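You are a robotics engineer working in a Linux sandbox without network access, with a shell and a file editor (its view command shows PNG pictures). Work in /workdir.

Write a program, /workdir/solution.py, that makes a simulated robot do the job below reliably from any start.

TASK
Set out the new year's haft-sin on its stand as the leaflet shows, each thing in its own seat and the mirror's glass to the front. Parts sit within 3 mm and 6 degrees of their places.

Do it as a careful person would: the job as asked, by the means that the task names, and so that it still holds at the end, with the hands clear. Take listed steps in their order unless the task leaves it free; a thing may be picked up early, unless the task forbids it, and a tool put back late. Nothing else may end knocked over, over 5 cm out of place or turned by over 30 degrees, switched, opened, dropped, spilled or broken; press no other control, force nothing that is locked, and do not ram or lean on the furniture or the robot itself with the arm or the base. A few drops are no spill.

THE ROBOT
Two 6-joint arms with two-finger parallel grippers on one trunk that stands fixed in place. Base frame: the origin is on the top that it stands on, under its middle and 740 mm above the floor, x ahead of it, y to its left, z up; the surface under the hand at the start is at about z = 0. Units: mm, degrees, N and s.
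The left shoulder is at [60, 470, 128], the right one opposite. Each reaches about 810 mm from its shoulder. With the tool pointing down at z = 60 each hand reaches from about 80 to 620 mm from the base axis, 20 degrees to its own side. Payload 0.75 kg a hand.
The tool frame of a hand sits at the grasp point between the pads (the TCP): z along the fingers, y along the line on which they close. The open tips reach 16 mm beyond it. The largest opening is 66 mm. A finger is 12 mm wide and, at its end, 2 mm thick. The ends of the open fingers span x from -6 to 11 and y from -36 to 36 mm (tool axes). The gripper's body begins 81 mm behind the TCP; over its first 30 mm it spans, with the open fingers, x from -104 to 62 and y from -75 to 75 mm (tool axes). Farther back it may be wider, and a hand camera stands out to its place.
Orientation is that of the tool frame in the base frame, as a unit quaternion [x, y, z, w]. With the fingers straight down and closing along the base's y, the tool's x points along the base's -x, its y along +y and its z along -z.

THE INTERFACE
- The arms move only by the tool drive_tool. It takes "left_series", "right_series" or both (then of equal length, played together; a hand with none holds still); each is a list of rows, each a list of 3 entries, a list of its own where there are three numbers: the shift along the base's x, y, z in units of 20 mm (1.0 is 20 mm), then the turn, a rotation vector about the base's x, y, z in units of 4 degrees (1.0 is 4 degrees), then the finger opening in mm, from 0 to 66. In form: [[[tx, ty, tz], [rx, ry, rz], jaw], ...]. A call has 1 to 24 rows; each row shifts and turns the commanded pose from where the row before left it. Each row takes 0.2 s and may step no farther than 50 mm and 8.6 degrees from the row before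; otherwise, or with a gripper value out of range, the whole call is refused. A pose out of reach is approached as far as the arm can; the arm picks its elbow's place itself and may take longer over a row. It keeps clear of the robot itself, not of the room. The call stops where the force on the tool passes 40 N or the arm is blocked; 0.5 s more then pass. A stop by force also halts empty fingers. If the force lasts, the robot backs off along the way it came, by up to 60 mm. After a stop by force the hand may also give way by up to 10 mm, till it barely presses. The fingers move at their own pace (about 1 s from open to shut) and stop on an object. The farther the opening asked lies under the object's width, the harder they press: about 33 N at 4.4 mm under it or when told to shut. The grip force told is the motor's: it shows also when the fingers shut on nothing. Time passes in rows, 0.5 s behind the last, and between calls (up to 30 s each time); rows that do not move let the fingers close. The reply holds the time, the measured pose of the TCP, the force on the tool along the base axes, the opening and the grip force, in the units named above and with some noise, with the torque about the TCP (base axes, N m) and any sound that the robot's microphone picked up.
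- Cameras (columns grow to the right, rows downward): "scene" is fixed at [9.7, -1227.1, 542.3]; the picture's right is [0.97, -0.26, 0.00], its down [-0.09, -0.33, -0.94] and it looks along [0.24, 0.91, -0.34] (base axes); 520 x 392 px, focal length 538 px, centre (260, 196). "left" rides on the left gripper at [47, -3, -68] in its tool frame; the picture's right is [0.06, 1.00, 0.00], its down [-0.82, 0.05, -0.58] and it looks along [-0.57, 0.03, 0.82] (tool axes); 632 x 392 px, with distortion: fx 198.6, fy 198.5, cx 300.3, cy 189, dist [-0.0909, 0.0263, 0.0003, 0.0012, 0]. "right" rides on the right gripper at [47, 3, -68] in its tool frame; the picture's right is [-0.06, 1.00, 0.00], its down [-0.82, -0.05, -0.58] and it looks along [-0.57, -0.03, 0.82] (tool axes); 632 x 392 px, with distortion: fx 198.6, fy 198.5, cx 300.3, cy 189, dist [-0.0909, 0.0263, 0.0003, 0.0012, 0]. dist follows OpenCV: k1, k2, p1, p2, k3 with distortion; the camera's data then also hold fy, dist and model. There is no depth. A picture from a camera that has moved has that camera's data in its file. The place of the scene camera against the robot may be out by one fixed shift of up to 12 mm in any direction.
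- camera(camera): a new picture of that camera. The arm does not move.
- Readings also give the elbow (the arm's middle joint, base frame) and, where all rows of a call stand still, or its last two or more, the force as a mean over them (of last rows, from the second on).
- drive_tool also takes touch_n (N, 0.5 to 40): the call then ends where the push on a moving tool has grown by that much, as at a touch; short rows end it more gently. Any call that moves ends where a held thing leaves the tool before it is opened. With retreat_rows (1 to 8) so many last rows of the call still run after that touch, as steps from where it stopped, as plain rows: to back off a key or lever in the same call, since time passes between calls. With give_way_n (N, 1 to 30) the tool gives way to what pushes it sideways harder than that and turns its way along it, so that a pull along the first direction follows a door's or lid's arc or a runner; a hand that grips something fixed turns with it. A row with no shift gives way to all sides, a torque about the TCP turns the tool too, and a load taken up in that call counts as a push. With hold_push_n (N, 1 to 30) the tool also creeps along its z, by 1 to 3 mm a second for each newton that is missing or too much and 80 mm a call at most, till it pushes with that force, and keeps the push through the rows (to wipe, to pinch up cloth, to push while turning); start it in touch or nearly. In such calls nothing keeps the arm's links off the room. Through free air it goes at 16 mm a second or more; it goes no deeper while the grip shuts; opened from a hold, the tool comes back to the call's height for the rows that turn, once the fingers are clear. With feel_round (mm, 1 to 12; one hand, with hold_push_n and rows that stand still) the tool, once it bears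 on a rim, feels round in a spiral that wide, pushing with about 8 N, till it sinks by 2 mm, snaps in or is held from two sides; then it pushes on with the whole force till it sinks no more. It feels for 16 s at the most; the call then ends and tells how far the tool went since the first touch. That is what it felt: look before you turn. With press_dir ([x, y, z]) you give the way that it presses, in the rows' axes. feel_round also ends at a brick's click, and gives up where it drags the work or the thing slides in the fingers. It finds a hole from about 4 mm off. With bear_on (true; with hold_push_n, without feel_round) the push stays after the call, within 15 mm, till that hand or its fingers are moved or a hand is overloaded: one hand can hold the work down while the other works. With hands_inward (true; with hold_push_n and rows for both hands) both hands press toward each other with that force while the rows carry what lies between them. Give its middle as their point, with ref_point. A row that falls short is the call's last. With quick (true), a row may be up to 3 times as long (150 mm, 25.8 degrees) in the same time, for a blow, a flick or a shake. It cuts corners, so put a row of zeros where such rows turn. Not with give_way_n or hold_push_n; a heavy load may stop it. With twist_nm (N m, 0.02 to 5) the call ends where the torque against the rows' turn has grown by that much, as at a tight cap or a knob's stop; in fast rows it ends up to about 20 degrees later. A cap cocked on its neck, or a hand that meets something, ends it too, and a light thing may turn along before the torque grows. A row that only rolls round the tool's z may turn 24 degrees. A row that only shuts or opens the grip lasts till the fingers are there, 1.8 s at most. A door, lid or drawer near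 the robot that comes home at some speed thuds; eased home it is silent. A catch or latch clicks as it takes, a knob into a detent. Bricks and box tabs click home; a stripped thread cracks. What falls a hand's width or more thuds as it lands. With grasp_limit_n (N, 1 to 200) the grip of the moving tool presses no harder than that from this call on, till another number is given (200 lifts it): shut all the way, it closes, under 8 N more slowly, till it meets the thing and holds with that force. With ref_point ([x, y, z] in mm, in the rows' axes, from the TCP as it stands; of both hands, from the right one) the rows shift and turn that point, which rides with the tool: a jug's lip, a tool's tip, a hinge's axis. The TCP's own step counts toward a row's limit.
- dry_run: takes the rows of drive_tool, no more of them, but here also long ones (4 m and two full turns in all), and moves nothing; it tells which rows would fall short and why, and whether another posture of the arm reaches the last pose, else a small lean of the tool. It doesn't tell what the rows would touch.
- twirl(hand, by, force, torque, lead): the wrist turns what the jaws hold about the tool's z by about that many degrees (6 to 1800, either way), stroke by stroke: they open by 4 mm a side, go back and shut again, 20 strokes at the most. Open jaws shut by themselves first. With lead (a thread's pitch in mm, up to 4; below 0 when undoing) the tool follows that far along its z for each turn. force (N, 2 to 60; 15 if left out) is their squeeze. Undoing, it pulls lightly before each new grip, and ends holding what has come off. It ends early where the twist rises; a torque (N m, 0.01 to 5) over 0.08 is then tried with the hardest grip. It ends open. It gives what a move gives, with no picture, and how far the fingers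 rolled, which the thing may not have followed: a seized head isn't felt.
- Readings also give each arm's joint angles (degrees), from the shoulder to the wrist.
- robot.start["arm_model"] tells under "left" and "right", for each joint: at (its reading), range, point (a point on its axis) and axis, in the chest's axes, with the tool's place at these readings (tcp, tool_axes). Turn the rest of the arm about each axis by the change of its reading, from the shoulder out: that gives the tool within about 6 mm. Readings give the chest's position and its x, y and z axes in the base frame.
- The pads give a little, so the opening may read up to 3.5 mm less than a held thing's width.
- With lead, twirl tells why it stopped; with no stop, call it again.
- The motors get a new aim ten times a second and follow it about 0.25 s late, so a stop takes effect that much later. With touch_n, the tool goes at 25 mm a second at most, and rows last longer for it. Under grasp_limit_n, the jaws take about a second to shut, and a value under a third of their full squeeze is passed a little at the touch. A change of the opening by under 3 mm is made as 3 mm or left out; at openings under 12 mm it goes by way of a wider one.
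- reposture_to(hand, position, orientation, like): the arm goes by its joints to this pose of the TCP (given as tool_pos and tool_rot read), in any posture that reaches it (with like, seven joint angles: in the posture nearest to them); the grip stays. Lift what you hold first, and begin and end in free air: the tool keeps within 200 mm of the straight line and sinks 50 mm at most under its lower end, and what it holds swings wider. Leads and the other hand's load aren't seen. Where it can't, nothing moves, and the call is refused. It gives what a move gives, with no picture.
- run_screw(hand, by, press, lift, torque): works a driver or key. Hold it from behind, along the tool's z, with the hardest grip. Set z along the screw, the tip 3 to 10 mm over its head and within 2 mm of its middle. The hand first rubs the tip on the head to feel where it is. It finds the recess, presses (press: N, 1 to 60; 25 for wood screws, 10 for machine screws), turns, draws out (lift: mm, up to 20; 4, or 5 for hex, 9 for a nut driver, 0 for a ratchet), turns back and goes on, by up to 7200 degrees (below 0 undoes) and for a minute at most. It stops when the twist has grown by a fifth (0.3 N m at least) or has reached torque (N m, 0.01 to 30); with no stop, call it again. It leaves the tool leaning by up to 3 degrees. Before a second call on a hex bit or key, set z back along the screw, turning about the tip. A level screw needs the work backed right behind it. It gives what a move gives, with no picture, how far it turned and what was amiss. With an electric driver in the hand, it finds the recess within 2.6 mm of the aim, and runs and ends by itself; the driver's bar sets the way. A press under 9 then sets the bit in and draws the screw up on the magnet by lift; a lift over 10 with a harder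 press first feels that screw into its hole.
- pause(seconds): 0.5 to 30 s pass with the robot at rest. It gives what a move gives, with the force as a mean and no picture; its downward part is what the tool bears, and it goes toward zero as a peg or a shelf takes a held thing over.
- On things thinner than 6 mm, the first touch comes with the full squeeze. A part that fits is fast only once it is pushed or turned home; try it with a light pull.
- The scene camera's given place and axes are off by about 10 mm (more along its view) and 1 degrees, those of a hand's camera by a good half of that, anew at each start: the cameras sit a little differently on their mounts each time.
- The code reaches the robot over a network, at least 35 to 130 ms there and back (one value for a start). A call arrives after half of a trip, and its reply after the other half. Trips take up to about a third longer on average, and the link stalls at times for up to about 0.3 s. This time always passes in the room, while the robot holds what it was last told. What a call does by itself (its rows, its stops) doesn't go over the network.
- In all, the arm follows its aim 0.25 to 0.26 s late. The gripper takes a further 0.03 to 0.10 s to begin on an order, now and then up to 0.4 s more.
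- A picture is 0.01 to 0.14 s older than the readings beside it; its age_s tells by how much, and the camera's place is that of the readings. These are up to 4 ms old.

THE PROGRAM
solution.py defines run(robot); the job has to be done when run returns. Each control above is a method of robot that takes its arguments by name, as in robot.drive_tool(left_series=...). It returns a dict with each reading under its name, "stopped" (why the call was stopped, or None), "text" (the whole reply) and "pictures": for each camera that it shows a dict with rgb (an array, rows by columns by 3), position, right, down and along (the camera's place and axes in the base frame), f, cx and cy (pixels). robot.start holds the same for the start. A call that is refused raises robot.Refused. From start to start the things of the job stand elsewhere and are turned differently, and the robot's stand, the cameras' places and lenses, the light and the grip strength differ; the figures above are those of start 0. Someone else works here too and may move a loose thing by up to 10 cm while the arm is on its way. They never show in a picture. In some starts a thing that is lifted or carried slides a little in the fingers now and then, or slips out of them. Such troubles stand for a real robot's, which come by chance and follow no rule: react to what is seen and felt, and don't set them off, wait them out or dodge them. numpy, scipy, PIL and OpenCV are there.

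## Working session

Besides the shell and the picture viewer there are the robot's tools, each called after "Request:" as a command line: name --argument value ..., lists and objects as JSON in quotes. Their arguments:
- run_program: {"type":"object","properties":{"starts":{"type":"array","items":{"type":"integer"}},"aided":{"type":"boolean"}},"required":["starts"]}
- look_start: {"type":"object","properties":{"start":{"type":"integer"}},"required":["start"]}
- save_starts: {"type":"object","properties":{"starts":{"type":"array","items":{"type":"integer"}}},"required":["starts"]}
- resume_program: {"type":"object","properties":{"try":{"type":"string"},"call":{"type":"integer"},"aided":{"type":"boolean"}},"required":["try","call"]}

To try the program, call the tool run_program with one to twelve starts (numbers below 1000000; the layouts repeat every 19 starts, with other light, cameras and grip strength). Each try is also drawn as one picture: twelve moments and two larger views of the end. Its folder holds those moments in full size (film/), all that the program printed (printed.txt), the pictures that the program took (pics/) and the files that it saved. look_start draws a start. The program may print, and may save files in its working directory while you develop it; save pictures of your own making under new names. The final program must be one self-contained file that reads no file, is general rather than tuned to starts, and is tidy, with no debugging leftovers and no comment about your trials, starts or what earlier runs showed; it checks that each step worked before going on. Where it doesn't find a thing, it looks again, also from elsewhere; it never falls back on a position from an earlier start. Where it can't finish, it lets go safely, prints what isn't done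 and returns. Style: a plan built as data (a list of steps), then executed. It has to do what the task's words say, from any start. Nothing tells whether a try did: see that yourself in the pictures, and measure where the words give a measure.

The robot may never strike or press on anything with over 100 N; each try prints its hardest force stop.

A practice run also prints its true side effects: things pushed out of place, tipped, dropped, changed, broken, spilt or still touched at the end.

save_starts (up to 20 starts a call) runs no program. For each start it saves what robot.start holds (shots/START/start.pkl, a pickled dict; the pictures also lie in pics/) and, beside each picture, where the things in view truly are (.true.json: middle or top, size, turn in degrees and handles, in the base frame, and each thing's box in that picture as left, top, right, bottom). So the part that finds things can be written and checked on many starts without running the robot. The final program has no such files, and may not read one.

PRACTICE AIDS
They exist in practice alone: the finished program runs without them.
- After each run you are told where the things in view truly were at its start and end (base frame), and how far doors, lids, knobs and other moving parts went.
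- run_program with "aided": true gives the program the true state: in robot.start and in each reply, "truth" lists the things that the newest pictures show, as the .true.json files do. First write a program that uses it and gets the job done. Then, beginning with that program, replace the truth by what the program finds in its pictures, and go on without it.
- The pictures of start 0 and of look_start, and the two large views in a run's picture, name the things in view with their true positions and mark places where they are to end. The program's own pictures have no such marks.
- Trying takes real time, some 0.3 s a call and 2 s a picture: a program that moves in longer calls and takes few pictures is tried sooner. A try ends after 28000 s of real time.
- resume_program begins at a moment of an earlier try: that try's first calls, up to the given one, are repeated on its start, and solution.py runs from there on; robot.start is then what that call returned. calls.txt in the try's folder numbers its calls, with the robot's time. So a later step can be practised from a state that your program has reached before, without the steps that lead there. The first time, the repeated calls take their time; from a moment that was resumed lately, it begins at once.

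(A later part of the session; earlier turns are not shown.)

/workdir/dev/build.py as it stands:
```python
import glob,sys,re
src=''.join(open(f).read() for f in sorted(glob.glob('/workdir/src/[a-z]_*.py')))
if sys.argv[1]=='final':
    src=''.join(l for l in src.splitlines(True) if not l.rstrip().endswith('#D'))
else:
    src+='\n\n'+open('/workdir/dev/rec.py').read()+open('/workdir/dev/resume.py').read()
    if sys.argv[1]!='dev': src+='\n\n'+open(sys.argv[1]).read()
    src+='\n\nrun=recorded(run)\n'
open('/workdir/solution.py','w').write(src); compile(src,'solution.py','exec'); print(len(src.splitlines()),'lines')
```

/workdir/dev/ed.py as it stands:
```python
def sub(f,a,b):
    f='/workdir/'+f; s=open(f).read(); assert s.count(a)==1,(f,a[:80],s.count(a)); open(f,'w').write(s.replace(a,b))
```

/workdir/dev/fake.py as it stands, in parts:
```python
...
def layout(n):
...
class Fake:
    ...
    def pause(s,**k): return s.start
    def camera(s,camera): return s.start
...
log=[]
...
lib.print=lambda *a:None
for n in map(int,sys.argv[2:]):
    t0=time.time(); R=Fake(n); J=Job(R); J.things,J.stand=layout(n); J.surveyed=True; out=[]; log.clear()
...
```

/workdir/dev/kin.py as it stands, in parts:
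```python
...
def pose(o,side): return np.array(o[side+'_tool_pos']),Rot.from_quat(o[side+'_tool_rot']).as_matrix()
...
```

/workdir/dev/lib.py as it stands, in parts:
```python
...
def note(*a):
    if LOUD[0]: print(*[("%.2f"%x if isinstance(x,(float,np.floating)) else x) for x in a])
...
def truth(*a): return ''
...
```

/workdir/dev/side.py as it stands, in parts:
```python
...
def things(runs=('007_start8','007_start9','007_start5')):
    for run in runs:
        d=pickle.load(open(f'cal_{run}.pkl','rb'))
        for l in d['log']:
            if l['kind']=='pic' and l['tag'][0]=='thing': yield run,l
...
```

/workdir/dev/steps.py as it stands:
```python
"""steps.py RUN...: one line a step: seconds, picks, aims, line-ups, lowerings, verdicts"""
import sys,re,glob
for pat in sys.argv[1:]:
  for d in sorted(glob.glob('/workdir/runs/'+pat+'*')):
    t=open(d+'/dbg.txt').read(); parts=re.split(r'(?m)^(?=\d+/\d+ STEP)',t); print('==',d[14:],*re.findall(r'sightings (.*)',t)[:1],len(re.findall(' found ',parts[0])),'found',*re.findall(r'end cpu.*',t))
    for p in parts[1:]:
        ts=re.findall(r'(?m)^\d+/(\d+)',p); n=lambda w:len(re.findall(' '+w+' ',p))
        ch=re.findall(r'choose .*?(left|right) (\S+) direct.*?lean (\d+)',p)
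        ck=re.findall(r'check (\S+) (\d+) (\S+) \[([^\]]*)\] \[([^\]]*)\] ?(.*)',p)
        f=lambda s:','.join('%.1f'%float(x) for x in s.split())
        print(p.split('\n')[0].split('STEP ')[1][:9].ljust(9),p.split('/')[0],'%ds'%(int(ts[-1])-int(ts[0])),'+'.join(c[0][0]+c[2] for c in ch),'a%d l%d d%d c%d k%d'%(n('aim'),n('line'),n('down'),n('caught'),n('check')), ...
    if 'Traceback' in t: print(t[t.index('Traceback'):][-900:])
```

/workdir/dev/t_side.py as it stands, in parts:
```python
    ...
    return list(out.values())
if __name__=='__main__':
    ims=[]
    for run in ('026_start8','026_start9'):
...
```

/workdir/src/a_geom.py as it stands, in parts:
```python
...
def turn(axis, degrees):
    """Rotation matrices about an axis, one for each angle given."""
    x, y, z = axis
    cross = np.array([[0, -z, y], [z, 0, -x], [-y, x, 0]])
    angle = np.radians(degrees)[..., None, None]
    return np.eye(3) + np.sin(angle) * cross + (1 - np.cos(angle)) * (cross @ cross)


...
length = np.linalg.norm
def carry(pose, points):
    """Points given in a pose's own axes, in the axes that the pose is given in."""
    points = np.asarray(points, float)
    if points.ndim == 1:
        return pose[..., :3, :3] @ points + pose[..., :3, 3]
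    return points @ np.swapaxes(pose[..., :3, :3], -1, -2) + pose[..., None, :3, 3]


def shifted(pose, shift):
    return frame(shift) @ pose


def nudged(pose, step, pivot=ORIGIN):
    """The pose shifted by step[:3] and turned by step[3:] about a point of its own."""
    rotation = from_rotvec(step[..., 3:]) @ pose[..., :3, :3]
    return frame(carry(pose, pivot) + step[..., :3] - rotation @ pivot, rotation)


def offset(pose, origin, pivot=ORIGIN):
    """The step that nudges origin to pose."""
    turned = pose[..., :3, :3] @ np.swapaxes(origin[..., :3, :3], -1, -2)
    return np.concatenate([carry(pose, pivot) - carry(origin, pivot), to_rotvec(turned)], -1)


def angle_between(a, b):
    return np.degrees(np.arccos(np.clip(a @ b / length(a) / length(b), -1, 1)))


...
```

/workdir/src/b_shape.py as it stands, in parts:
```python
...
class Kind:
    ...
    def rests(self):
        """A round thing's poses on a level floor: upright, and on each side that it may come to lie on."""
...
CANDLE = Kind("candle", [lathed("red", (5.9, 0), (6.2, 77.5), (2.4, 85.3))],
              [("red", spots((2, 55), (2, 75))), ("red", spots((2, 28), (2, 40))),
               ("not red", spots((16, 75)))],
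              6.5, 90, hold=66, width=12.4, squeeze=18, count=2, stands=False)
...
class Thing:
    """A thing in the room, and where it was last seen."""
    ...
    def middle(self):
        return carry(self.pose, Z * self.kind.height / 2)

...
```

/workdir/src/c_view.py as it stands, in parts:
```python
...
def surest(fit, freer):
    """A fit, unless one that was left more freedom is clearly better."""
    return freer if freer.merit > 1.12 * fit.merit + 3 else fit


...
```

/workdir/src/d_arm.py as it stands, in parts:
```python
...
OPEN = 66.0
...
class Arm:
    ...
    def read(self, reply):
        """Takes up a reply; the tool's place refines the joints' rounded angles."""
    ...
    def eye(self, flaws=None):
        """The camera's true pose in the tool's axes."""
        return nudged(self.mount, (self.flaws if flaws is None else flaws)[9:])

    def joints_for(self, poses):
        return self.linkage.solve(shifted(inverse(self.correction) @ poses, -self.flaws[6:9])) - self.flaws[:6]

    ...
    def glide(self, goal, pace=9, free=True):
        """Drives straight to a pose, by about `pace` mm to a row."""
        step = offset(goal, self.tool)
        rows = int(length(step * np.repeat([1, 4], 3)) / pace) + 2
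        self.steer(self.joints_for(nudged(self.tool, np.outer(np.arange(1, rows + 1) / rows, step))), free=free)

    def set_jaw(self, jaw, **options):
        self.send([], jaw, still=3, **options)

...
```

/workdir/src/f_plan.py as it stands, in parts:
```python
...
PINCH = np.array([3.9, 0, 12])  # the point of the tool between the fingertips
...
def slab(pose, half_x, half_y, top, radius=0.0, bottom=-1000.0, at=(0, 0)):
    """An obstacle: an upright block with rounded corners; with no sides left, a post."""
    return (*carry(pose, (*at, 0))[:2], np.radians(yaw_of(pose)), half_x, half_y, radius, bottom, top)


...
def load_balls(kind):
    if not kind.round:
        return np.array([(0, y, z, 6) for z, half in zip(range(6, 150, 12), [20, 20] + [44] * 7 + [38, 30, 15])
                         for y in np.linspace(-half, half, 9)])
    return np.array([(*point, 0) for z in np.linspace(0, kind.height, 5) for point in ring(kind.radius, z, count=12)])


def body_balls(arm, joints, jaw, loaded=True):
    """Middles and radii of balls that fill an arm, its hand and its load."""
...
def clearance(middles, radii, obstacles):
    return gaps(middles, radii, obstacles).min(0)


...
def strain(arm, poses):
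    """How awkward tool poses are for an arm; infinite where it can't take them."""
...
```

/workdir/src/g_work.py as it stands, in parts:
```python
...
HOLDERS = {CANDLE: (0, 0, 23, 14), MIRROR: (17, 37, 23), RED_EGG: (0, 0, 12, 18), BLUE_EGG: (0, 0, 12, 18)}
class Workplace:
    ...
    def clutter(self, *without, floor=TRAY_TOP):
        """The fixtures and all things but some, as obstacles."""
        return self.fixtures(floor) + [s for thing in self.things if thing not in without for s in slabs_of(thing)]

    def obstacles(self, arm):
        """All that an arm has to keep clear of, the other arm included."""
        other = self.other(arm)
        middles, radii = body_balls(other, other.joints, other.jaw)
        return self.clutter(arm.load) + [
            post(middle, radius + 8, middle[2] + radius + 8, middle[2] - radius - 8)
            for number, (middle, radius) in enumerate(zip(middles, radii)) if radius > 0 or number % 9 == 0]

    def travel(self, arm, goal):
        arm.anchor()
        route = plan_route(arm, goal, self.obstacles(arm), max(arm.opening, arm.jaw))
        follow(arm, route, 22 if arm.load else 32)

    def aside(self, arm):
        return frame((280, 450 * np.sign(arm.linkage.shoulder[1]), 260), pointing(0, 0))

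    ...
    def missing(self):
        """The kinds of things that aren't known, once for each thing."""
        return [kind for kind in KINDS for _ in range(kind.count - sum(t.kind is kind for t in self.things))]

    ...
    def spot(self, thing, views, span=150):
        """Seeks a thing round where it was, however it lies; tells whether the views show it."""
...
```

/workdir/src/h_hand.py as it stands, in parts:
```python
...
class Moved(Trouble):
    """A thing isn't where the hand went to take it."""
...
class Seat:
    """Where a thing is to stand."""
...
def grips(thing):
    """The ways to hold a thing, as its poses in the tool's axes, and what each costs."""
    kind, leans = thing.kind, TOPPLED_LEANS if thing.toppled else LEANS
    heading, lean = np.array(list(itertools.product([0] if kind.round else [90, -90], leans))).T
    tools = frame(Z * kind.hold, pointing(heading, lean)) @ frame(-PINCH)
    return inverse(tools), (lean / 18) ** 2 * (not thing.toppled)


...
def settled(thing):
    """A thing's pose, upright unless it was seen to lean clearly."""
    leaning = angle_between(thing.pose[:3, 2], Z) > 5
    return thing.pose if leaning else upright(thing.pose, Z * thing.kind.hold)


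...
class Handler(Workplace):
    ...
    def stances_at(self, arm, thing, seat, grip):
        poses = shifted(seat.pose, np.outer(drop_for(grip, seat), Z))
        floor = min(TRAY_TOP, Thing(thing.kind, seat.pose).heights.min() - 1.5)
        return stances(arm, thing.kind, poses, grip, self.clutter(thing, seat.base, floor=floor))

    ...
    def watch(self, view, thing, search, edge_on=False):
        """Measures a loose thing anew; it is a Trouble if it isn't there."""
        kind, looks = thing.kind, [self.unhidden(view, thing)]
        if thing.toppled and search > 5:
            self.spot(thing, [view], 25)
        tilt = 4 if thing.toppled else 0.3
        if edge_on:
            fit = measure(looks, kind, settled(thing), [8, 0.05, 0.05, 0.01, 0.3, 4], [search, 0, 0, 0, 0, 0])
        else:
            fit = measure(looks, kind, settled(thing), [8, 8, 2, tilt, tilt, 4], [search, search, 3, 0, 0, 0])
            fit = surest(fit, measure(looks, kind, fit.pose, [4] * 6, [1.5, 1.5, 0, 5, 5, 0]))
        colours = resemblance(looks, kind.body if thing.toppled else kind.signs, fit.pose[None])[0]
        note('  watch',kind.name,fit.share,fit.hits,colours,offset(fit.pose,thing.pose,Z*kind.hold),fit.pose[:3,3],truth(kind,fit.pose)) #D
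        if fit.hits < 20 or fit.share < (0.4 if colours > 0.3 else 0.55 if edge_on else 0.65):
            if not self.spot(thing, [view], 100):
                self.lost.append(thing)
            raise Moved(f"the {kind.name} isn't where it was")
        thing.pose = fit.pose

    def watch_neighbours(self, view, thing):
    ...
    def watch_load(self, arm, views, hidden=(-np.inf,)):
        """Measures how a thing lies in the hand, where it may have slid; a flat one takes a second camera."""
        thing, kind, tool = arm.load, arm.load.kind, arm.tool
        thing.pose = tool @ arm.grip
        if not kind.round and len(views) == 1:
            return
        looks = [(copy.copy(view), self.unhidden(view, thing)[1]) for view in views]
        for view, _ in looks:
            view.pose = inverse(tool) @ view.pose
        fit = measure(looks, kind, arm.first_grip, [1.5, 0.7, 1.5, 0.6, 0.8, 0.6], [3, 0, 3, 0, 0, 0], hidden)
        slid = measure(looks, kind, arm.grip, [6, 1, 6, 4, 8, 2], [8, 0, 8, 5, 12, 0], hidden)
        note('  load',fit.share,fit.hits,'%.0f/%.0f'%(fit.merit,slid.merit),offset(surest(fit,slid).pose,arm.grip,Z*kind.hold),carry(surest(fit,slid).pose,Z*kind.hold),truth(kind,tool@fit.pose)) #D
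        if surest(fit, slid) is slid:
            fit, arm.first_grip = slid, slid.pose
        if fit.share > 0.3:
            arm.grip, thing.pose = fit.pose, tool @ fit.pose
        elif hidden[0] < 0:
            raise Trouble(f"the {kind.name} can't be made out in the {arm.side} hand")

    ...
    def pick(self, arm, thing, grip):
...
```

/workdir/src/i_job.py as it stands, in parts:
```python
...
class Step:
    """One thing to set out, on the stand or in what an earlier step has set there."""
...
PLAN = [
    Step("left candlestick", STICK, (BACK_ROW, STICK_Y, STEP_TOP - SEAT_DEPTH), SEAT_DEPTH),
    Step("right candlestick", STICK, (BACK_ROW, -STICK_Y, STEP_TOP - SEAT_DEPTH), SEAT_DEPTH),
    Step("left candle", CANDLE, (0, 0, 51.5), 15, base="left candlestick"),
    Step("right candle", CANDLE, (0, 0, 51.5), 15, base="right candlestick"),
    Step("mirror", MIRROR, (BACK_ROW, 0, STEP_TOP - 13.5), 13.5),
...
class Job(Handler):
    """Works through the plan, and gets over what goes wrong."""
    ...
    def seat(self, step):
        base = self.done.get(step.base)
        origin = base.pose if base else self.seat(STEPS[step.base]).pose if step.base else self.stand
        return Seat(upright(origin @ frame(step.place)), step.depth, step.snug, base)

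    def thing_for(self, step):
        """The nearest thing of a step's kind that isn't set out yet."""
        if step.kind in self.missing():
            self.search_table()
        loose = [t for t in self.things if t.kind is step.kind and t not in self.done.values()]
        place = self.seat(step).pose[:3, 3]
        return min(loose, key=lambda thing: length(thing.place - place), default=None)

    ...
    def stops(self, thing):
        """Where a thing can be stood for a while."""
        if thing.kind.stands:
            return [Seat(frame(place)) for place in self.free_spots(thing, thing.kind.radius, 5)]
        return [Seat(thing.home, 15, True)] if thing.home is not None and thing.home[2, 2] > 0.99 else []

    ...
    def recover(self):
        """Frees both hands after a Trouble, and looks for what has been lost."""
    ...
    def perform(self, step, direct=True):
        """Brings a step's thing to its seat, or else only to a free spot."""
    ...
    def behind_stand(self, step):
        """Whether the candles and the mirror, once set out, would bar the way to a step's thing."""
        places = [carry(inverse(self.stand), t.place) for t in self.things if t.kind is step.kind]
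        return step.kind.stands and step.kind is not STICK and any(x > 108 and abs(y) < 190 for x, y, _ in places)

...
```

```bash
cd /workdir; python - <<'E'
import sys; sys.path.insert(0,'dev')
from ed import sub
sub('src/h_hand.py','''        if fit.hits < 20 or fit.share < (0.4 if colours > 0.3 else 0.55 if edge_on else 0.65):
            if not self.spot(thing, [view], 100):
                self.lost.append(thing)
            raise Moved(f"the {kind.name} isn't where it was")
        thing.pose = fit.pose
''','''        there = fit.hits >= 20 and fit.share > (0.4 if colours > 0.3 else 0.55 if edge_on else 0.65)
        if not there or fit.share < 0.72 and kind.round:
            if self.spot(thing, [view], 100):
                there &= length(offset(thing.pose, fit.pose, Z * kind.hold)[:2]) < 5
            elif not there:
                self.lost.append(thing)
        if not there:
            raise Moved(f"the {kind.name} isn't where it was")
        thing.pose = fit.pose
''')
sub('src/h_hand.py','''        if surest(fit, slid) is slid:
''','''        if surest(fit, slid) is slid and slid.share > 0.6:
''')
s=open('dev/fake.py').read()
i=s.index('for n in map(int,sys.argv[2:]):')
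open('dev/fake.py','w').write(s[:i]+"if __name__=='__main__':\n"+''.join('  '+l for l in s[i:].splitlines(True)))
E
cat > dev/fake_top.py <<'E'
"""fake_top.py PATTERN seed0 seed1: planner on toppled things"""
from fake import *
import fake
def case(seed,pat):
    rng=np.random.default_rng(seed); n=int(rng.integers(19)); R=Fake(n); J=Job(R); J.things,J.stand=layout(n); J.surveyed=True
    J.holders=[slab(t.pose,*HOLDERS[t.kind]) for t in J.things if t.kind in HOLDERS]
    for arm in J.arms: arm.joints=arm.joints_for(J.aside(arm))
    steps=[s for s in PLAN if re.search(pat,s.name) and s.kind.round and s.kind not in J.missing()]
    if not steps: return
    step=steps[rng.integers(len(steps))]
    for s in PLAN[:PLAN.index(step)]:
        t=J.thing_for(s) or (J.things.append(Thing(s.kind,np.eye(4))) or J.things[-1]); t.pose=J.seat(s).pose; J.done[s.name]=t
    for t in J.things:
        if t not in J.done.values() and t.kind.stands and J.behind_stand(Step('',t.kind,0,0)):
            st=J.stops(t)
            if st: t.pose=st[0].pose
    th=J.thing_for(step); th.home=th.pose; k=th.kind; rests=[r for r in k.rests() if 30<angle_between(r[:3,2],Z)<125]
    for _ in range(200):
        p=th.home[:3,3]*[1,1,0]+np.r_[rng.uniform(-70,70,2),0]; y0=J.stand[1,3]; p[2]=6*(p[0]>205 and abs(p[1]-y0)<380)
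        th.pose=shifted(rests[rng.integers(len(rests))],p); b=load_balls(k)
        if p[0]<545 and clearance(carry(th.pose,b[:,:3])[None],0,J.clutter(th)[1:])[0]>1: break
    ax=th.pose[:3,2]; desc='%d L%d %s (%.0f,%.0f) tilt %.0f head %.0f'%(seed,n,step.name,*th.middle[:2],angle_between(ax,Z),np.degrees(np.arctan2(ax[1],ax[0])))
    log.clear(); t0=time.time(); J.perform(step); out=[]
    for l in log:
        if l[0]=='choose': out.append('%s%.0f/%.0f%s>'%(l[2][0],l[3],l[7],'' if l[5] else 'r' if l[9][2]>.99 else 'b'))
        if l[0]=='TROUBLE': out.append(' !!%s '%str(l[1]).replace('the ','')[:22])
        if l[0]=='  route' and l[2]<-2: out.append(' sp%.0f'%l[2])
        if VERB: print(*[("%.2f"%x if isinstance(x,(float,np.floating)) else x) for x in l])
    print('ok  ' if step.name in J.done else 'FAIL',desc,'%.0fs |'%(time.time()-t0),''.join(out)[:150],flush=True)
VERB=len(sys.argv)<4
for seed in range(int(sys.argv[2]),int(sys.argv[-1])+VERB): case(seed,sys.argv[1])
E
cd dev; (timeout 550 python fake_top.py . 0 25 > ../v/t1.txt 2>&1 & timeout 550 python fake_top.py . 25 50 > ../v/t2.txt 2>&1; wait); cat ../v/t1.txt ../v/t2.txt
```

```text
ok   0 L16 purple bowl (123,-122) tilt 64 head 80 2s | r8/30r>r0/5>
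ok   1 L8 blue egg (364,289) tilt 88 head 160 2s | l21/60r>r1/0>
FAIL 2 L15 right candle (524,-103) tilt 112 head 60 2s |  !!no way 
ok   3 L15 right candlestick (495,373) tilt 88 head -100 2s | l10/50r>r0/5>
ok   4 L13 apple (153,278) tilt 72 head -40 2s | l9/40r>l0/0>
ok   5 L12 sumac bowl (308,-213) tilt 56 head -40 2s | r9/30r>l0/5>
ok   6 L8 blue egg (369,358) tilt 112 head 40 11s | l16/60r>r1/0>
ok   7 L17 purple bowl (321,-271) tilt 88 head 180 2s | r12/40r>r0/0>
ok   8 L13 oleaster bowl (432,-247) tilt 64 head 40 5s | r10/50r>r1/5>
ok   9 L8 garlic (396,-202) tilt 72 head 0 5s | r10/40r>r0/0>
ok   10 L14 apple (95,48) tilt 40 head -170 13s | r11/40r>l0/0>
ok   11 L2 right candlestick (410,356) tilt 88 head 150 1s | l13/60r>r1/15>
ok   12 L11 right candle (489,-173) tilt 112 head 120 0s | r15/110>
ok   13 L17 sumac bowl (165,-86) tilt 88 head -70 2s | r17/50r>l0/5>
ok   14 L2 sumac bowl (127,-73) tilt 56 head 10 2s | r9/30r>l0/5>
ok   15 L17 coin bowl (389,247) tilt 64 head -150 2s | l10/40r>r1/0>
ok   16 L10 red egg (251,344) tilt 112 head -150 2s | l20/50r>l1/0>
ok   17 L14 sumac bowl (188,-258) tilt 88 head 100 2s | r9/40r>l0/5>
ok   18 L16 pudding bowl (397,-445) tilt 56 head 30 4s | r9/30r>l1/15>
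ok   19 L11 pudding bowl (487,-360) tilt 88 head -140 8s | r12/40r>l1/15>
ok   20 L16 right candle (505,-188) tilt 112 head 170 0s | r7/90>
ok   21 L5 yellow bowl (305,456) tilt 56 head 10 2s | l8/30r>l0/10>
ok   22 L14 sprout bowl (338,406) tilt 104 head 20 51s | l10/40r> sp-inf !!left arm has no clear  l11/50r> sp-14 !!left arm has no clear  l15/40r> sp-20 !!left arm has no clear  l16/50r> sp-13 !!left arm has
ok   23 L0 coin bowl (403,315) tilt 56 head -70 2s | l9/30r>r1/0>
ok   24 L7 oleaster bowl (102,-2) tilt 64 head 130 1s | r20/60r>r1/5>
ok   25 L9 left candle (472,-78) tilt 112 head 80 4s | r45/130b>r8/35>
ok   26 L16 blue egg (211,243) tilt 112 head -130 2s | l17/60r>r1/0>
ok   27 L0 coin bowl (357,314) tilt 56 head -80 2s | l9/30r>r1/0>
ok   28 L12 sumac bowl (202,-239) tilt 64 head 30 2s | r10/40r>l0/5>
ok   29 L17 left candlestick (533,20) tilt 88 head 110 19s | l10/50r> sp-16 !!left arm has no clear  l12/60r> sp-16 !!left arm has no clear  l14/50r> sp-16 !!left arm has no clear  l17/80r>l0/5>
ok   30 L2 right candle (523,-170) tilt 112 head -80 3s | r47/130b>l10/80>
ok   31 L10 garlic (385,-89) tilt 32 head 80 2s | r10/40r>r0/5>
ok   32 L16 left candle (536,1) tilt 112 head -130 1s | r10/80>
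ok   33 L16 pudding bowl (377,-357) tilt 64 head -40 2s | r9/30r>l1/15>
ok   34 L1 left candle (535,72) tilt 112 head 130 0s | l5/90>
ok   35 L1 pudding bowl (416,-187) tilt 64 head -100 2s | r11/30r>l1/15>
ok   36 L7 left candle (496,-10) tilt 88 head -50 0s | r20/80>
ok   37 L3 coin bowl (181,-58) tilt 88 head -100 10s | r17/60r> sp-16 !!right arm has no clear r21/50r>r1/0>
ok   38 L4 blue egg (405,326) tilt 112 head 150 6s | l28/100b>r13/60r>r1/0>
ok   39 L18 blue egg (142,-49) tilt 48 head -40 2s | r10/30r>r1/0>
ok   40 L10 coin bowl (510,617) tilt 64 head 30 11s | l19/50r>l1/0>
ok   41 L12 apple (347,216) tilt 96 head -90 6s | l29/90b>r14/50r>l0/0>
ok   42 L1 sumac bowl (128,-63) tilt 64 head 90 2s | r9/30r>l0/5>
ok   43 L9 purple bowl (216,-478) tilt 88 head 180 5s | r26/100b>r11/40r>r0/0>
ok   44 L12 right candlestick (358,352) tilt 112 head 60 14s | l13/70r>r1/10>
ok   45 L17 red egg (471,364) tilt 88 head 150 2s | l16/60r>l1/0>
ok   46 L9 garlic (296,-289) tilt 32 head -100 2s | r8/30r>r0/0>
ok   47 L1 yellow bowl (170,334) tilt 64 head 120 2s | l14/50r>l0/0>
ok   48 L2 sprout bowl (241,353) tilt 64 head 60 2s | l9/40r>r1/15>
ok   49 L0 pudding bowl (451,-309) tilt 56 head -160 2s | r9/40r>l1/15>
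```

```bash
cd /workdir; grep -c "slipped\|left the tool" runs/0*/dbg.txt | grep -v ":0"; grep -c "isn't where" runs/0*/dbg.txt | grep -v ":0"; cat > dev/x_top.py <<'E'
_perform=Job.perform
def topple(J,step,rng):
    th=J.thing_for(step); k=th.kind; note('STEP','drop',step.name)
    grip,price=grips(th); take=np.array([J.stances_at(a,th,Seat(settled(th)),grip)[1]+price for a in J.arms]); side,n=np.unravel_index(take.argmin(),take.shape); arm=J.arms[side]
    J.pick(arm,th,grip[n])
    for _ in range(200):
        h=rng.uniform(0,360); T=nudged(arm.tool,np.r_[rng.uniform(-25,25,2),rng.uniform(-10,5) if k is not CANDLE else rng.uniform(-10,0),turn(Z,h)@X*rng.uniform(45,65)],PINCH)
        if k is CANDLE: T=shifted(T,(-0,rng.choice([-45,45]),0))
        if strain(arm,T[None])[0]<12 and clearance(*body_balls(arm,arm.joints_for(T)[None],OPEN),J.obstacles(arm))[0]>8:
            try: J.travel(arm,T); break
            except NoWay: pass
    else: note('TROUBLE','no drop pose')
    arm.set_jaw(min(k.width+20,OPEN)); arm.load=None; J.lost.append(th); robot=arm.robot; robot.pause(seconds=2); robot.camera(camera='scene'); note('  dropped',truth(k,th.pose))
    arm.glide(shifted(arm.tool,Z*40))
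def perform(J,step,direct=True):
    if not hasattr(J,'rng'):
        J.seed=int(abs(J.arms[0].robot.start['left_tool_pos'][0])*10); J.rng=np.random.default_rng(J.seed); J.dropped=set()
    if direct and step.kind.round and step.name not in J.dropped and J.rng.random()<.5:
        try: topple(J,step,J.rng)
        except Trouble as e: note('TROUBLE','drop',e)
        with suppress(Trouble): J.recover()
    J.dropped.add(step.name)
    _perform(J,step,direct)
Job.perform=perform
E
python dev/build.py dev/x_top.py; rm -rf old/src_027; cp -r src old/src_027
```

```text
runs/013_start1/dbg.txt:1
runs/013_start8/dbg.txt:1
runs/015_start9/dbg.txt:1
runs/020_start8/dbg.txt:1
runs/013_start1/dbg.txt:4
runs/013_start8/dbg.txt:6
runs/015_start1/dbg.txt:1
runs/015_start4/dbg.txt:1
runs/020_start8/dbg.txt:26
runs/024_start8/dbg.txt:2
2014 lines
```

Request:
run_program --starts '[2,3,7,11]' --aided true

```text
start 2: the program ran to its end; ended at 1203 s after 651 calls; force stops 0; side effects: none; picture: runs/027_start2/film.png
truly, at the start (base frame, mm): white sumac bowl middle [146.0, -101.0, 21.0], turned -30.0 degrees; small yellow bowl middle [340.0, 451.0, 17.0], turned 28.0 degrees; blue coin bowl middle [520.0, 318.0, 25.0], turned -43.0 degrees; small purple bowl middle [336.0, -323.0, 23.0], turned -128.0 degrees; pink pudding bowl middle [346.0, -220.0, 23.0], turned -46.0 degrees; teal sprout bowl middle [228.0, 351.0, 37.0], turned 120.0 degrees; green oleaster bowl middle [187.0, -326.0, 23.0], turned -11.0 degrees; small red apple middle [320.0, 308.0, 26.0], turned -6.0 degrees; garlic bulb middle [437.0, -278.0, 26.0], turned 113.0 degrees; red wooden egg middle [483.0, 459.0, 24.0], turned 30.0 degrees; blue wooden egg middle [486.0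, 5.0, 30.0], turned 2.0 degrees; arched mirror middle [505.0, -275.0, 81.0], turned -90.0 degrees; brass candlestick middle [410.0, 342.0, 40.0], turned -8.0 degrees; red candle middle [510.0, -65.0, 49.0], turned -90.0 degrees; brass candlestick middle [489.0, 222.0, 40.0], turned 33.0 degrees; red candle middle [510.0, -135.0, 49.0], turned -90.0 degrees
truly, at the end (base frame, mm): white sumac bowl middle [263.0, 123.0, 36.0], turned 12.0 degrees; small yellow bowl middle [261.0, 49.0, 32.0], turned -16.0 degrees; blue coin bowl middle [261.0, -29.0, 34.0], turned -59.0 degrees; small purple bowl middle [263.0, -104.0, 32.0], turned -147.0 degrees; pink pudding bowl middle [331.0, 87.0, 32.0], turned -78.0 degrees; teal sprout bowl middle [333.0, 10.0, 46.0], turned 108.0 degrees; green oleaster bowl middle [332.0, -65.0, 36.0], turned -46.0 degrees; small red apple middle [261.0, 50.0, 46.0], turned -35.0 degrees; garlic bulb middle [262.0, -106.0, 47.0], turned 137.0 degrees; red wooden egg middle [336.0, 152.0, 53.0], turned -18.0 degrees; blue wooden egg middle [336.0, -132.0, 53.0], turned 12.0 degrees; arched mirror middle [412.0, 10.0, 102.0], turned -90.0 degrees; brass candlestick middle [413.0, -112.0, 67.0], turned -135.0 degrees; red candle middle [481.0, -4.0, 12.0], turned -125.0 degrees; brass candlestick middle [411.0, 133.0, 67.0], turned 20.0 degrees; red candle middle [454.0, -66.0, 12.0], turned 176.0 degrees
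left candle: neither hand has room for it
right candle: neither hand has room for it
oleaster bowl: right arm: the oleaster bowl has slipped out
left candle: neither hand has room for it
right candle: neither hand has room for it
Not done: left candle, right candle

start 3: the program ran to its end; ended at 1139 s after 657 calls; force stops 0; side effects: none; picture: runs/027_start3/film.png
truly, at the start (base frame, mm): white sumac bowl middle [67.0, -180.0, 21.0], turned -114.0 degrees; small yellow bowl middle [282.0, 361.0, 23.0], turned -80.0 degrees; blue coin bowl middle [505.0, 88.0, 25.0], turned 179.0 degrees; small purple bowl middle [142.0, -72.0, 17.0], turned -89.0 degrees; pink pudding bowl middle [432.0, -429.0, 17.0], turned -85.0 degrees; teal sprout bowl middle [152.0, 349.0, 31.0], turned 76.0 degrees; green oleaster bowl middle [355.0, -215.0, 27.0], turned -90.0 degrees; small red apple middle [396.0, 357.0, 26.0], turned 6.0 degrees; garlic bulb middle [448.0, -249.0, 26.0], turned 76.0 degrees; red wooden egg middle [470.0, 325.0, 33.0], turned -90.0 degrees; blue wooden egg middle [440.0, 245.0, 33.0], turned -90.0 degrees; arched mirror middle [505.0, -275.0, 81.0], turned -90.0 degrees; brass candlestick middle [523.0, 312.0, 40.0], turned -7.0 degrees; red candle middle [510.0, -65.0, 49.0], turned -90.0 degrees; brass candlestick middle [279.0, 268.0, 40.0], turned 47.0 degrees; red candle middle [510.0, -135.0, 49.0], turned -90.0 degrees
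truly, at the end (base frame, mm): white sumac bowl middle [67.0, -180.0, 21.0], turned -114.0 degrees; small yellow bowl middle [282.0, 361.0, 23.0], turned -80.0 degrees; blue coin bowl middle [135.0, 23.0, 19.0], turned 99.0 degrees; small purple bowl middle [142.0, -72.0, 17.0], turned -89.0 degrees; pink pudding bowl middle [432.0, -429.0, 17.0], turned -85.0 degrees; teal sprout bowl middle [164.0, 308.0, 27.0], turned 30.0 degrees; green oleaster bowl middle [332.0, -66.0, 36.0], turned -130.0 degrees; garlic bulb middle [448.0, -249.0, 26.0], turned 76.0 degrees; blue wooden egg middle [440.0, 245.0, 33.0], turned -90.0 degrees; arched mirror middle [412.0, 10.0, 102.0], turned -90.0 degrees; brass candlestick middle [413.0, -112.0, 67.0], turned -69.0 degrees; brass candlestick middle [412.0, 132.0, 67.0], turned 53.0 degrees; haft-sin stand middle [336.0, 10.0, 24.0], turned -90.0 degrees; cream tray middle [380.0, 10.0, 12.0], turned -90.0 degrees
rm: refused: it found no way there; nothing moved
purple bowl: left arm: refused: it found no way there; nothing moved
purple bowl: left arm: refused: it found no way there; nothing moved
purple bowl: left arm: refused: it found no way there; nothing moved
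purple bowl: left arm: refused: it found no way there; nothing moved
purple bowl: left arm: refused: it found no way there; nothing moved
purple bowl: left arm: refused: it found no way there; nothing moved
coin bowl: left arm: refused: it found no way there; nothing moved
coin bowl: left arm: refused: it found no way there; nothing moved
coin bowl: left arm: refused: it found no way there; nothing moved
coin bowl: left arm: refused: it found no way there; nothing moved
coin bowl: left arm: refused: it found no way there; nothing moved
coin bowl: left arm: refused: it found no way there; nothing moved
coin bowl: left arm: refused: it found no way there; nothing moved
coin bowl: left arm: refused: it found no way there; nothing moved
coin bowl: left arm: refused: it found no way there; nothing moved
yellow bowl: left arm: refused: it found no way there; nothing moved
yellow bowl: left arm: refused: it found no way there; nothing moved
yellow bowl: left arm: refused: it found no way there; nothing moved
yellow bowl: left arm: refused: it found no way there; nothing moved
yellow bowl: left arm: refused: it found no way there; nothing moved
yellow bowl: left arm: refused: it found no way there; nothing moved
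yellow bowl: left arm: refused: it found no way there; nothing moved
yellow bowl: left arm: refused: it found no way there; nothing moved
yellow bowl: left arm: refused: it found no way there; nothing moved
sumac bowl: left arm: refused: it found no way there; nothing moved
sumac bowl: left arm: refused: it found no way there; nothing moved
sumac bowl: left arm: refused: it found no way there; nothing moved
sumac bowl: left arm: refused: it found no way there; nothing moved
sumac bowl: left arm: refused: it found no way there; nothing moved
sumac bowl: left arm: refused: it found no way there; nothing moved
sumac bowl: left arm: refused: it found no way there; nothing moved
sumac bowl: left arm: refused: it found no way there; nothing moved
sumac bowl: left arm: refused: it found no way there; nothing moved
Giving up: left arm: refused: it found no way there; nothing moved
Not done: right candle, sprout bowl, pudding bowl, blue egg, red egg, purple bowl, coin bowl, yellow bowl, sumac bowl, garlic, apple

start 7: the program ran to its end; ended at 1722 s after 1003 calls; force stops 1, the hardest at 40 N; side effects: none; picture: runs/027_start7/film.png
truly, at the start (base frame, mm): white sumac bowl middle [329.0, -232.0, 27.0], turned 12.0 degrees; small yellow bowl middle [161.0, 333.0, 17.0], turned -28.0 degrees; blue coin bowl middle [363.0, 424.0, 19.0], turned 176.0 degrees; small purple bowl middle [107.0, -190.0, 17.0], turned -172.0 degrees; pink pudding bowl middle [373.0, -336.0, 23.0], turned 144.0 degrees; teal sprout bowl middle [126.0, 109.0, 31.0], turned -24.0 degrees; green oleaster bowl middle [115.0, -12.0, 21.0], turned 78.0 degrees; small red apple middle [341.0, 271.0, 26.0], turned 14.0 degrees; garlic bulb middle [419.0, -243.0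, 26.0], turned 75.0 degrees; red wooden egg middle [410.0, 308.0, 30.0], turned 162.0 degrees; blue wooden egg middle [257.0, 241.0, 30.0], turned 98.0 degrees; arched mirror middle [505.0, -275.0, 81.0], turned -90.0 degrees; brass candlestick middle [526.0, 18.0, 40.0], turned 28.0 degrees; red candle middle [510.0, -65.0, 49.0], turned -90.0 degrees; brass candlestick middle [494.0, 108.0, 40.0], turned -147.0 degrees; red candle middle [510.0, -135.0, 49.0], turned -90.0 degrees
truly, at the end (base frame, mm): white sumac bowl middle [261.0, 126.0, 36.0], turned 18.0 degrees; small yellow bowl middle [263.0, 49.0, 32.0], turned -28.0 degrees; blue coin bowl middle [261.0, -27.0, 34.0], turned 164.0 degrees; small purple bowl middle [263.0, -103.0, 32.0], turned 139.0 degrees; pink pudding bowl middle [340.0, -339.0, 28.0], turned -166.0 degrees; teal sprout bowl middle [332.0, 12.0, 46.0], turned -18.0 degrees; green oleaster bowl middle [332.0, -64.0, 36.0], turned 170.0 degrees; garlic bulb middle [262.0, -103.0, 47.0], turned 103.0 degrees; red wooden egg middle [336.0, 153.0, 53.0], turned 132.0 degrees; blue wooden egg middle [336.0, -131.0, 53.0], turned -81.0 degrees; arched mirror middle [412.0, 11.0, 102.0], turned -90.0 degrees; brass candlestick middle [413.0, 133.0, 67.0], turned 53.0 degrees; red candle middle [413.0, 133.0, 127.0], turned 151.0 degrees; brass candlestick middle [412.0, -111.0, 67.0], turned -99.0 degrees; red candle middle [412.0, -111.0, 127.0], turned -90.0 degrees; brass weight of 500 g middle [250.0, 800.0, 39.0], turned 90.0 degrees
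pudding bowl: it isn't to be seen
sumac bowl: the sumac bowl doesn't go into its seat
sumac bowl: right arm: stopped in row 5 (right hand): the force on the tool passed its limit at 40 N (the readings are from after the stop); the commanded pose is now the measured one
pudding bowl: it isn't to be seen
Not done: pudding bowl

start 11: the program ran to its end; ended at 1564 s after 825 calls; force stops 0; side effects: none; picture: runs/027_start11/film.png
truly, at the start (base frame, mm): white sumac bowl middle [133.0, -192.0, 21.0], turned 78.0 degrees; small yellow bowl middle [233.0, 306.0, 23.0], turned -122.0 degrees; blue coin bowl middle [285.0, 426.0, 19.0], turned 40.0 degrees; small purple bowl middle [345.0, -305.0, 23.0], turned 109.0 degrees; pink pudding bowl middle [427.0, -328.0, 23.0], turned 12.0 degrees; teal sprout bowl middle [179.0, 125.0, 31.0], turned -88.0 degrees; green oleaster bowl middle [355.0, -215.0, 27.0], turned -90.0 degrees; small red apple middle [504.0, 410.0, 20.0], turned 103.0 degrees; garlic bulb middle [433.0, -237.0, 26.0], turned 98.0 degrees; red wooden egg middle [326.0, 325.0, 30.0], turned 76.0 degrees; blue wooden egg middle [497.0, 78.0, 30.0], turned -144.0 degrees; arched mirror middle [505.0, -275.0, 81.0], turned -90.0 degrees; brass candlestick middle [506.0, -1.0, 40.0], turned 35.0 degrees; red candle middle [510.0, -65.0, 49.0], turned -90.0 degrees; brass candlestick middle [304.0, 266.0, 40.0], turned 176.0 degrees; red candle middle [510.0, -135.0, 49.0], turned -90.0 degrees
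truly, at the end (base frame, mm): white sumac bowl middle [262.0, 124.0, 36.0], turned 121.0 degrees; small yellow bowl middle [263.0, 47.0, 32.0], turned -167.0 degrees; blue coin bowl middle [263.0, -29.0, 34.0], turned 44.0 degrees; small purple bowl middle [263.0, -104.0, 32.0], turned 97.0 degrees; pink pudding bowl middle [332.0, 85.0, 32.0], turned 78.0 degrees; teal sprout bowl middle [332.0, 10.0, 46.0], turned -39.0 degrees; green oleaster bowl middle [332.0, -66.0, 36.0], turned 19.0 degrees; small red apple middle [265.0, 47.0, 46.0], turned 76.0 degrees; garlic bulb middle [263.0, -104.0, 47.0], turned 127.0 degrees; red wooden egg middle [336.0, 152.0, 53.0], turned -85.0 degrees; blue wooden egg middle [336.0, -132.0, 53.0], turned -35.0 degrees; arched mirror middle [412.0, 10.0, 102.0], turned -90.0 degrees; brass candlestick middle [412.0, 131.0, 67.0], turned 11.0 degrees; red candle middle [412.0, 131.0, 127.0], turned 52.0 degrees; brass candlestick middle [413.0, -111.0, 67.0], turned 47.0 degrees; red candle middle [413.0, -111.0, 127.0], turned -81.0 degrees
blue egg: the blue egg isn't where it was
pudding bowl: right arm: the pudding bowl has slipped out
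pudding bowl: the pudding bowl isn't where it was
pudding bowl: right arm: the pudding bowl has slipped out
blue egg: the left hand has no room for the blue egg
blue egg: left arm: the blue egg has slipped out
red egg: the left arm has no clear way
red egg: the left arm has no clear way
The haft-sin is set out.
```

```bash
cd /workdir; ls runs/027_start2; ls runs/027_start2/pics | wc -l; python dev/steps.py 027 | cut -c1-260 | grep -v "^$" | awk '!/refused/ || !(seen++>2)'
```

```text
calls.txt
dbg.txt
film
film.png
log.pkl
pics
printed.txt
solution.py
state.pkl
402
== 027_start11 [(13, 6), (13, 6)] 16 found end cpu 123.63
blue egg  78 76s l20+l90 a2 l2 d1 c0 k0 TROUBLE the blue egg isn't where it was
left cand 103 36s l30 a2 l3 d1 c0 k1 0.90 104/108 [1.3,-1.9,0.2,-1.7,-0.4,-0.1] T 413,132,33 t0
drop righ 126 37s  a0 l0 d0 c0 k0
right can 145 89s l70+r5 a4 l11 d2 c0 k1 0.86 83/85 [0.5,0.8,0.8,-0.5,0.3,0.1] T 413,-111,33 t0
drop left 193 32s  a0 l0 d0 c0 k0
left cand 210 55s l70 a2 l3 d1 c1 k1 0.94 25/27 [-2.2,0.4,-2.2,0.5,-0.8,0.1] T 412,132,84 t0
right can 236 48s r15 a3 l10 d1 c0 k1 0.97 36/37 [-0.5,-0.2,-2.1,-0.9,1.4,-0.0] T 413,-111,84 t0
mirror Tr 267 52s r30 a2 l7 d1 c0 k1 0.93 192/193 [-0.6,-0.3,-0.1,0.1,0.5,-0.1] T 412,10,27 t0
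oleaster  300 48s r5 a2 l6 d1 c0 k1 0.94 179/180 [-0.3,-0.2,0.3,0.0,-0.2,0.2] T 332,-66,15 t0
sprout bo 326 54s l15 a3 l10 d1 c0 k1 0.83 143/144 [0.2,-0.5,0.7,-0.7,-0.4,0.6] T 332,10,15 t0
pudding b 358 221s r20+r50+r20+r20 a2 l2 d1 c0 k1 0.99 206/207 [-0.1,-0.6,0.5,-0.1,-0.3,-0.3] T 332,85,15 t0 TROUBLE right arm: the pudding bowl has slipped out TROUBLE the pudding bowl isn't where it was TROUBLE right arm: the pudding bowl has slipped out
blue egg  468 161s l40+l60+r50+r0 a4 l12 d2 c0 k1 0.85 75/76 [0.7,-0.4,-1.2,-0.1,-0.2,0.0] T 336,-132,29 t0 TROUBLE the left hand has no room for the blue egg TROUBLE left arm: the blue egg has slipped out
drop red  543 37s  a0 l0 d0 c0 k0
red egg T 560 134s l60+l50+l60+l0 a7 l15 d3 c0 k1 0.81 83/83 [-0.5,-0.5,-1.0,0.1,0.4,0.1] T 336,152,28 t1 TROUBLE the left arm has no clear way TROUBLE the left arm has no clear way
drop purp 628 40s  a0 l0 d0 c0 k0
purple bo 647 43s r0 a3 l12 d1 c0 k1 0.96 230/231 [0.6,-0.1,0.3,-0.4,-0.2,-0.4] T 263,-104,15 t0
coin bowl 678 45s l10 a2 l5 d1 c0 k1 0.97 228/149 [-0.5,0.9,-1.3,5.8,3.2,0.3] T 263,-29,15 t0
drop yell 703 34s  a0 l0 d0 c0 k0
yellow bo 721 31s l0 a2 l2 d1 c0 k1 0.90 224/226 [1.2,-0.9,0.2,-1.0,-0.1,-0.6] T 263,47,15 t0
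sumac bow 741 47s r25 a2 l4 d1 c0 k1 0.94 194/195 [-0.8,-0.6,0.7,-0.1,-0.1,-0.7] T 262,124,15 t0
garlic Tr 768 38s r0 a2 l3 d1 c0 k1 1.00 49/49 [0.2,0.4,0.0,1.4,-1.4,-0.6] T 263,-104,27 t0
apple Tru 789 44s l5 a2 l4 d1 c0 k1 0.91 64/68 [1.2,-0.4,1.2,1.4,2.3,0.1] T 265,47,27 t0
review    812 35s  a0 l0 d0 c0 k16 0.73 138/138 [2.0,-0.7,-0.0,-0.4,-0.6,-0.2] T 265,47,27 t0
== 027_start2 [(13, 6), (13, 6)] 16 found end cpu 81.58
blue egg  78 65s l25 a2 l3 d1 c0 k0 neighbour candle [506.35 -67.74   6.15] T 510,-65,6 t0
left cand 102 51s l5 a3 l17 d1 c0 k1 0.86 84/87 [-0.9,0.7,1.0,0.1,0.5,-0.2] T 411,133,33 t0
drop righ 138 34s  a0 l0 d0 c0 k0
right can 156 89s l80+r15 a5 l7 d2 c0 k1 0.87 80/81 [1.1,0.3,0.4,-0.1,0.0,-0.1] T 413,-112,33 t0
drop left 201 34s  a0 l0 d0 c0 k0
left cand 220 0s  a0 l0 d0 c0 k0 TROUBLE no way
drop righ 220 34s  a0 l0 d0 c0 k0
right can 237 0s  a0 l0 d0 c0 k0 TROUBLE no way
mirror Tr 237 68s r30 a3 l19 d1 c0 k1 0.97 185/185 [-0.0,0.2,-0.2,0.1,-0.0,0.3] T 412,11,27 t0
drop olea 282 42s  a0 l0 d0 c0 k0
oleaster  301 129s r80+r30+r15 a5 l12 d2 c0 k1 0.98 176/175 [0.4,0.8,0.3,-0.0,-0.1,0.5] T 332,-65,15 t0 TROUBLE right arm: the oleaster bowl has slipped out
sprout bo 367 45s l15 a2 l3 d1 c0 k1 0.86 140/141 [0.6,-0.0,0.7,-0.8,-0.5,-0.1] T 333,10,15 t0 neighbour yellow bowl [341.26 450.19   1.12] T 340,451,0 t0
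pudding b 391 49s r20 a2 l3 d1 c0 k1 0.99 209/209 [-0.5,0.9,0.3,0.1,-0.3,-0.8] T 331,87,15 t0
blue egg  415 37s r0 a2 l6 d1 c0 k1 0.85 73/74 [-0.1,0.3,0.9,-0.3,-0.0,0.0] T 336,-132,29 t0
red egg T 438 52s l0 a3 l12 d1 c0 k1 0.89 81/81 [0.3,-0.3,-0.6,-1.6,-0.4,0.1] T 336,152,28 t1
purple bo 470 37s r0 a2 l2 d1 c0 k1 0.97 210/211 [-0.2,-0.7,0.1,-0.2,-0.4,0.2] T 262,-105,15 t0
coin bowl 491 49s l15 a2 l5 d1 c0 k1 0.96 200/202 [-0.5,-0.9,0.3,-0.2,-0.5,0.1] T 261,-29,15 t0
drop yell 516 38s  a0 l0 d0 c0 k0
yellow bo 535 39s l0 a2 l5 d1 c0 k1 0.94 203/202 [-0.6,0.7,0.0,-0.8,-0.3,-0.3] T 261,49,15 t0
sumac bow 558 42s l15 a2 l5 d1 c0 k1 0.97 188/189 [0.5,-1.2,0.5,-0.7,-0.1,-0.4] T 263,123,15 t0
garlic Tr 584 41s r0 a2 l2 d1 c0 k1 1.00 39/38 [0.8,-0.8,-0.7,0.9,-0.1,39.1] T 262,-106,27 t0
apple Tru 605 52s l0 a3 l13 d1 c0 k1 0.81 51/54 [-0.6,1.9,2.7,0.0,0.7,0.0] T 261,50,27 t0
review    637 28s  a0 l0 d0 c0 k14 0.90 117/122 [0.1,0.7,-0.1,0.8,-0.2,-0.3] T 261,50,27 t0
left cand 649 0s  a0 l0 d0 c0 k0 TROUBLE no way
right can 649 15s  a0 l0 d0 c0 k0 TROUBLE no way
== 027_start3 [(13, 6), (13, 6)] 16 found end cpu 129.83
coin bowl 78 72s l15+l25 a3 l6 d1 c0 k0 TROUBLE the coin bowl isn't where it was
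left cand 105 31s l5 a2 l2 d1 c0 k1 0.82 88/90 [-0.3,0.0,1.0,0.0,0.5,-0.0] T 412,132,33 t0
drop righ 125 33s  a0 l0 d0 c0 k0
right can 142 101s l80+r20 a5 l14 d2 c0 k1 0.89 99/99 [0.9,0.9,0.6,-0.2,0.1,-0.1] T 413,-112,33 t0
left cand 197 45s l40 a2 l6 d1 c0 k1 0.97 66/68 [-0.9,1.2,0.5,1.1,0.6,0.1] T 412,132,84 t0
drop righ 222 44s  a0 l0 d0 c0 k0
right can 243 0s  a0 l0 d0 c0 k0 TROUBLE no way
mirror Tr 243 49s r30 a2 l5 d1 c0 k1 0.90 169/169 [-0.1,-0.3,-0.4,0.1,0.0,-0.1] T 412,10,27 t0
drop olea 273 54s  a0 l0 d0 c0 k0
oleaster  297 475s r30+r50+r30+l40+r40+r40+r20 a20 l68 d7 c0 k1 0.99 209/209 [-0.0,-0.1,0.7,-0.1,-0.1,-0.3] T 332,-66,15 t0 TROUBLE the right hand has no room for the oleaster bowl TROUBLE the right hand has no room for the oleaster bowl TROUBLE the oleaster b
sprout bo 557 51s l15+l10 a0 l0 d0 c0 k0 TROUBLE the sprout bowl wasn't gripped TROUBLE left arm: the sprout bowl has slipped out TROUBLE left arm: refused: it found no way there; nothing moved TROUBLE left arm: refused: it found no way there; nothing moved TR
pudding b 583 0s r25+r20+r40+r25+r10+r20+r5+r40+r25 a0 l0 d0 c0 k0 TROUBLE left arm: refused: it found no way there; nothing moved TROUBLE left arm: refused: it found no way there; nothing moved TROUBLE left arm: refused: it found no way there; nothing moved T
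blue egg  583 0s l30+l0+l15+l15+l30+l0+l15+l15+l45 a0 l0 d0 c0 k0 TROUBLE left arm: refused: it found no way there; nothing moved TROUBLE left arm: refused: it found no way there; nothing moved TROUBLE left arm: refused: it found no way there; nothing moved TR
review    583 0s  a0 l0 d0 c0 k0
== 027_start7 [(12, 6), (13, 6)] 16 found end cpu 103.02
drop left 78 58s  a0 l0 d0 c0 k0
left cand 96 90s l50+l30 a6 l19 d2 c0 k1 0.87 96/97 [2.4,-0.2,-0.5,-0.2,-0.7,0.0] T 413,132,33 t0
right can 152 35s r5 a2 l2 d1 c0 k1 0.80 68/73 [-0.5,0.0,1.9,0.4,-0.5,-0.1] T 412,-112,33 t0
drop left 173 31s  a0 l0 d0 c0 k0
left cand 190 47s r80 a2 l6 d1 c1 k1 0.97 31/31 [-0.9,2.1,-2.4,1.6,0.1,0.1] T 413,132,84 t0
right can 217 42s r15 a3 l9 d1 c0 k1 1.00 36/38 [-0.6,0.2,-2.3,-0.9,1.0,-0.0] T 411,-112,84 t0
mirror Tr 245 53s r30 a3 l9 d1 c0 k1 0.93 169/169 [-0.1,-0.2,-0.2,0.2,-0.2,-0.5] T 412,10,27 t0
oleaster  281 38s r5 a2 l2 d1 c0 k1 0.96 167/169 [0.2,0.9,0.9,-0.5,-0.5,-0.3] T 332,-65,15 t0
sprout bo 303 42s l15 a2 l3 d1 c0 k1 0.85 138/141 [0.2,0.6,0.6,-0.6,-0.3,0.3] T 332,11,15 t0
drop pudd 326 49s  a0 l0 d0 c0 k0
pudding b 350 116s  a0 l0 d0 c0 k0 TROUBLE not found
drop blue 424 40s  a0 l0 d0 c0 k0
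blue egg  441 94s l60+r0 a4 l8 d2 c0 k1 0.82 72/71 [-0.3,0.2,1.2,0.3,1.8,0.1] T 336,-132,28 t1
drop red  489 45s  a0 l0 d0 c0 k0
red egg T 511 80s l60+l0 a4 l8 d2 c0 k1 0.87 78/79 [0.1,-0.5,-0.2,-0.1,0.7,-0.3] T 336,152,28 t0
purple bo 555 43s r0 a2 l7 d1 c0 k1 0.97 214/215 [0.3,0.1,0.7,-0.3,-0.3,0.3] T 262,-104,15 t0
coin bowl 582 45s l10 a2 l4 d1 c0 k1 0.97 195/195 [-0.9,0.1,0.3,0.1,-0.4,1.2] T 261,-28,15 t0
yellow bo 607 41s l0 a3 l11 d1 c0 k1 0.91 187/189 [0.7,0.1,-0.2,-1.4,-0.4,-0.1] T 262,48,15 t0
drop suma 636 69s  a0 l0 d0 c0 k0
sumac bow 665 255s r50+l5 a26 l90 d8 c0 k1 0.97 187/189 [-0.9,0.5,0.1,-1.1,0.4,0.8] T 261,126,15 t0 TROUBLE the sumac bowl doesn't go into its seat TROUBLE right arm: stopped in row 5 (right hand): the force on the t
garlic Tr 843 38s r0 a2 l2 d1 c0 k1 1.00 43/42 [-0.2,-0.2,-0.0,-0.1,0.4,-0.1] T 262,-103,27 t0
apple Tru 864 42s l0 a3 l6 d1 c0 k1 0.84 53/59 [-0.3,-0.4,1.9,0.5,0.7,0.3] T 263,48,27 t0
review    889 40s  a0 l0 d0 c0 k17 0.78 97/99 [0.2,-1.1,-0.3,-0.3,0.2,0.3] T 263,48,27 t0 STRUCK blue egg
pudding b 906 123s  a0 l0 d0 c0 k0 TROUBLE not found
blue egg  981 41s r5 a2 l3 d1 c0 k1 0.80 72/75 [-0.5,-0.2,2.5,0.2,-0.4,0.1] T 336,-131,28 t1
```

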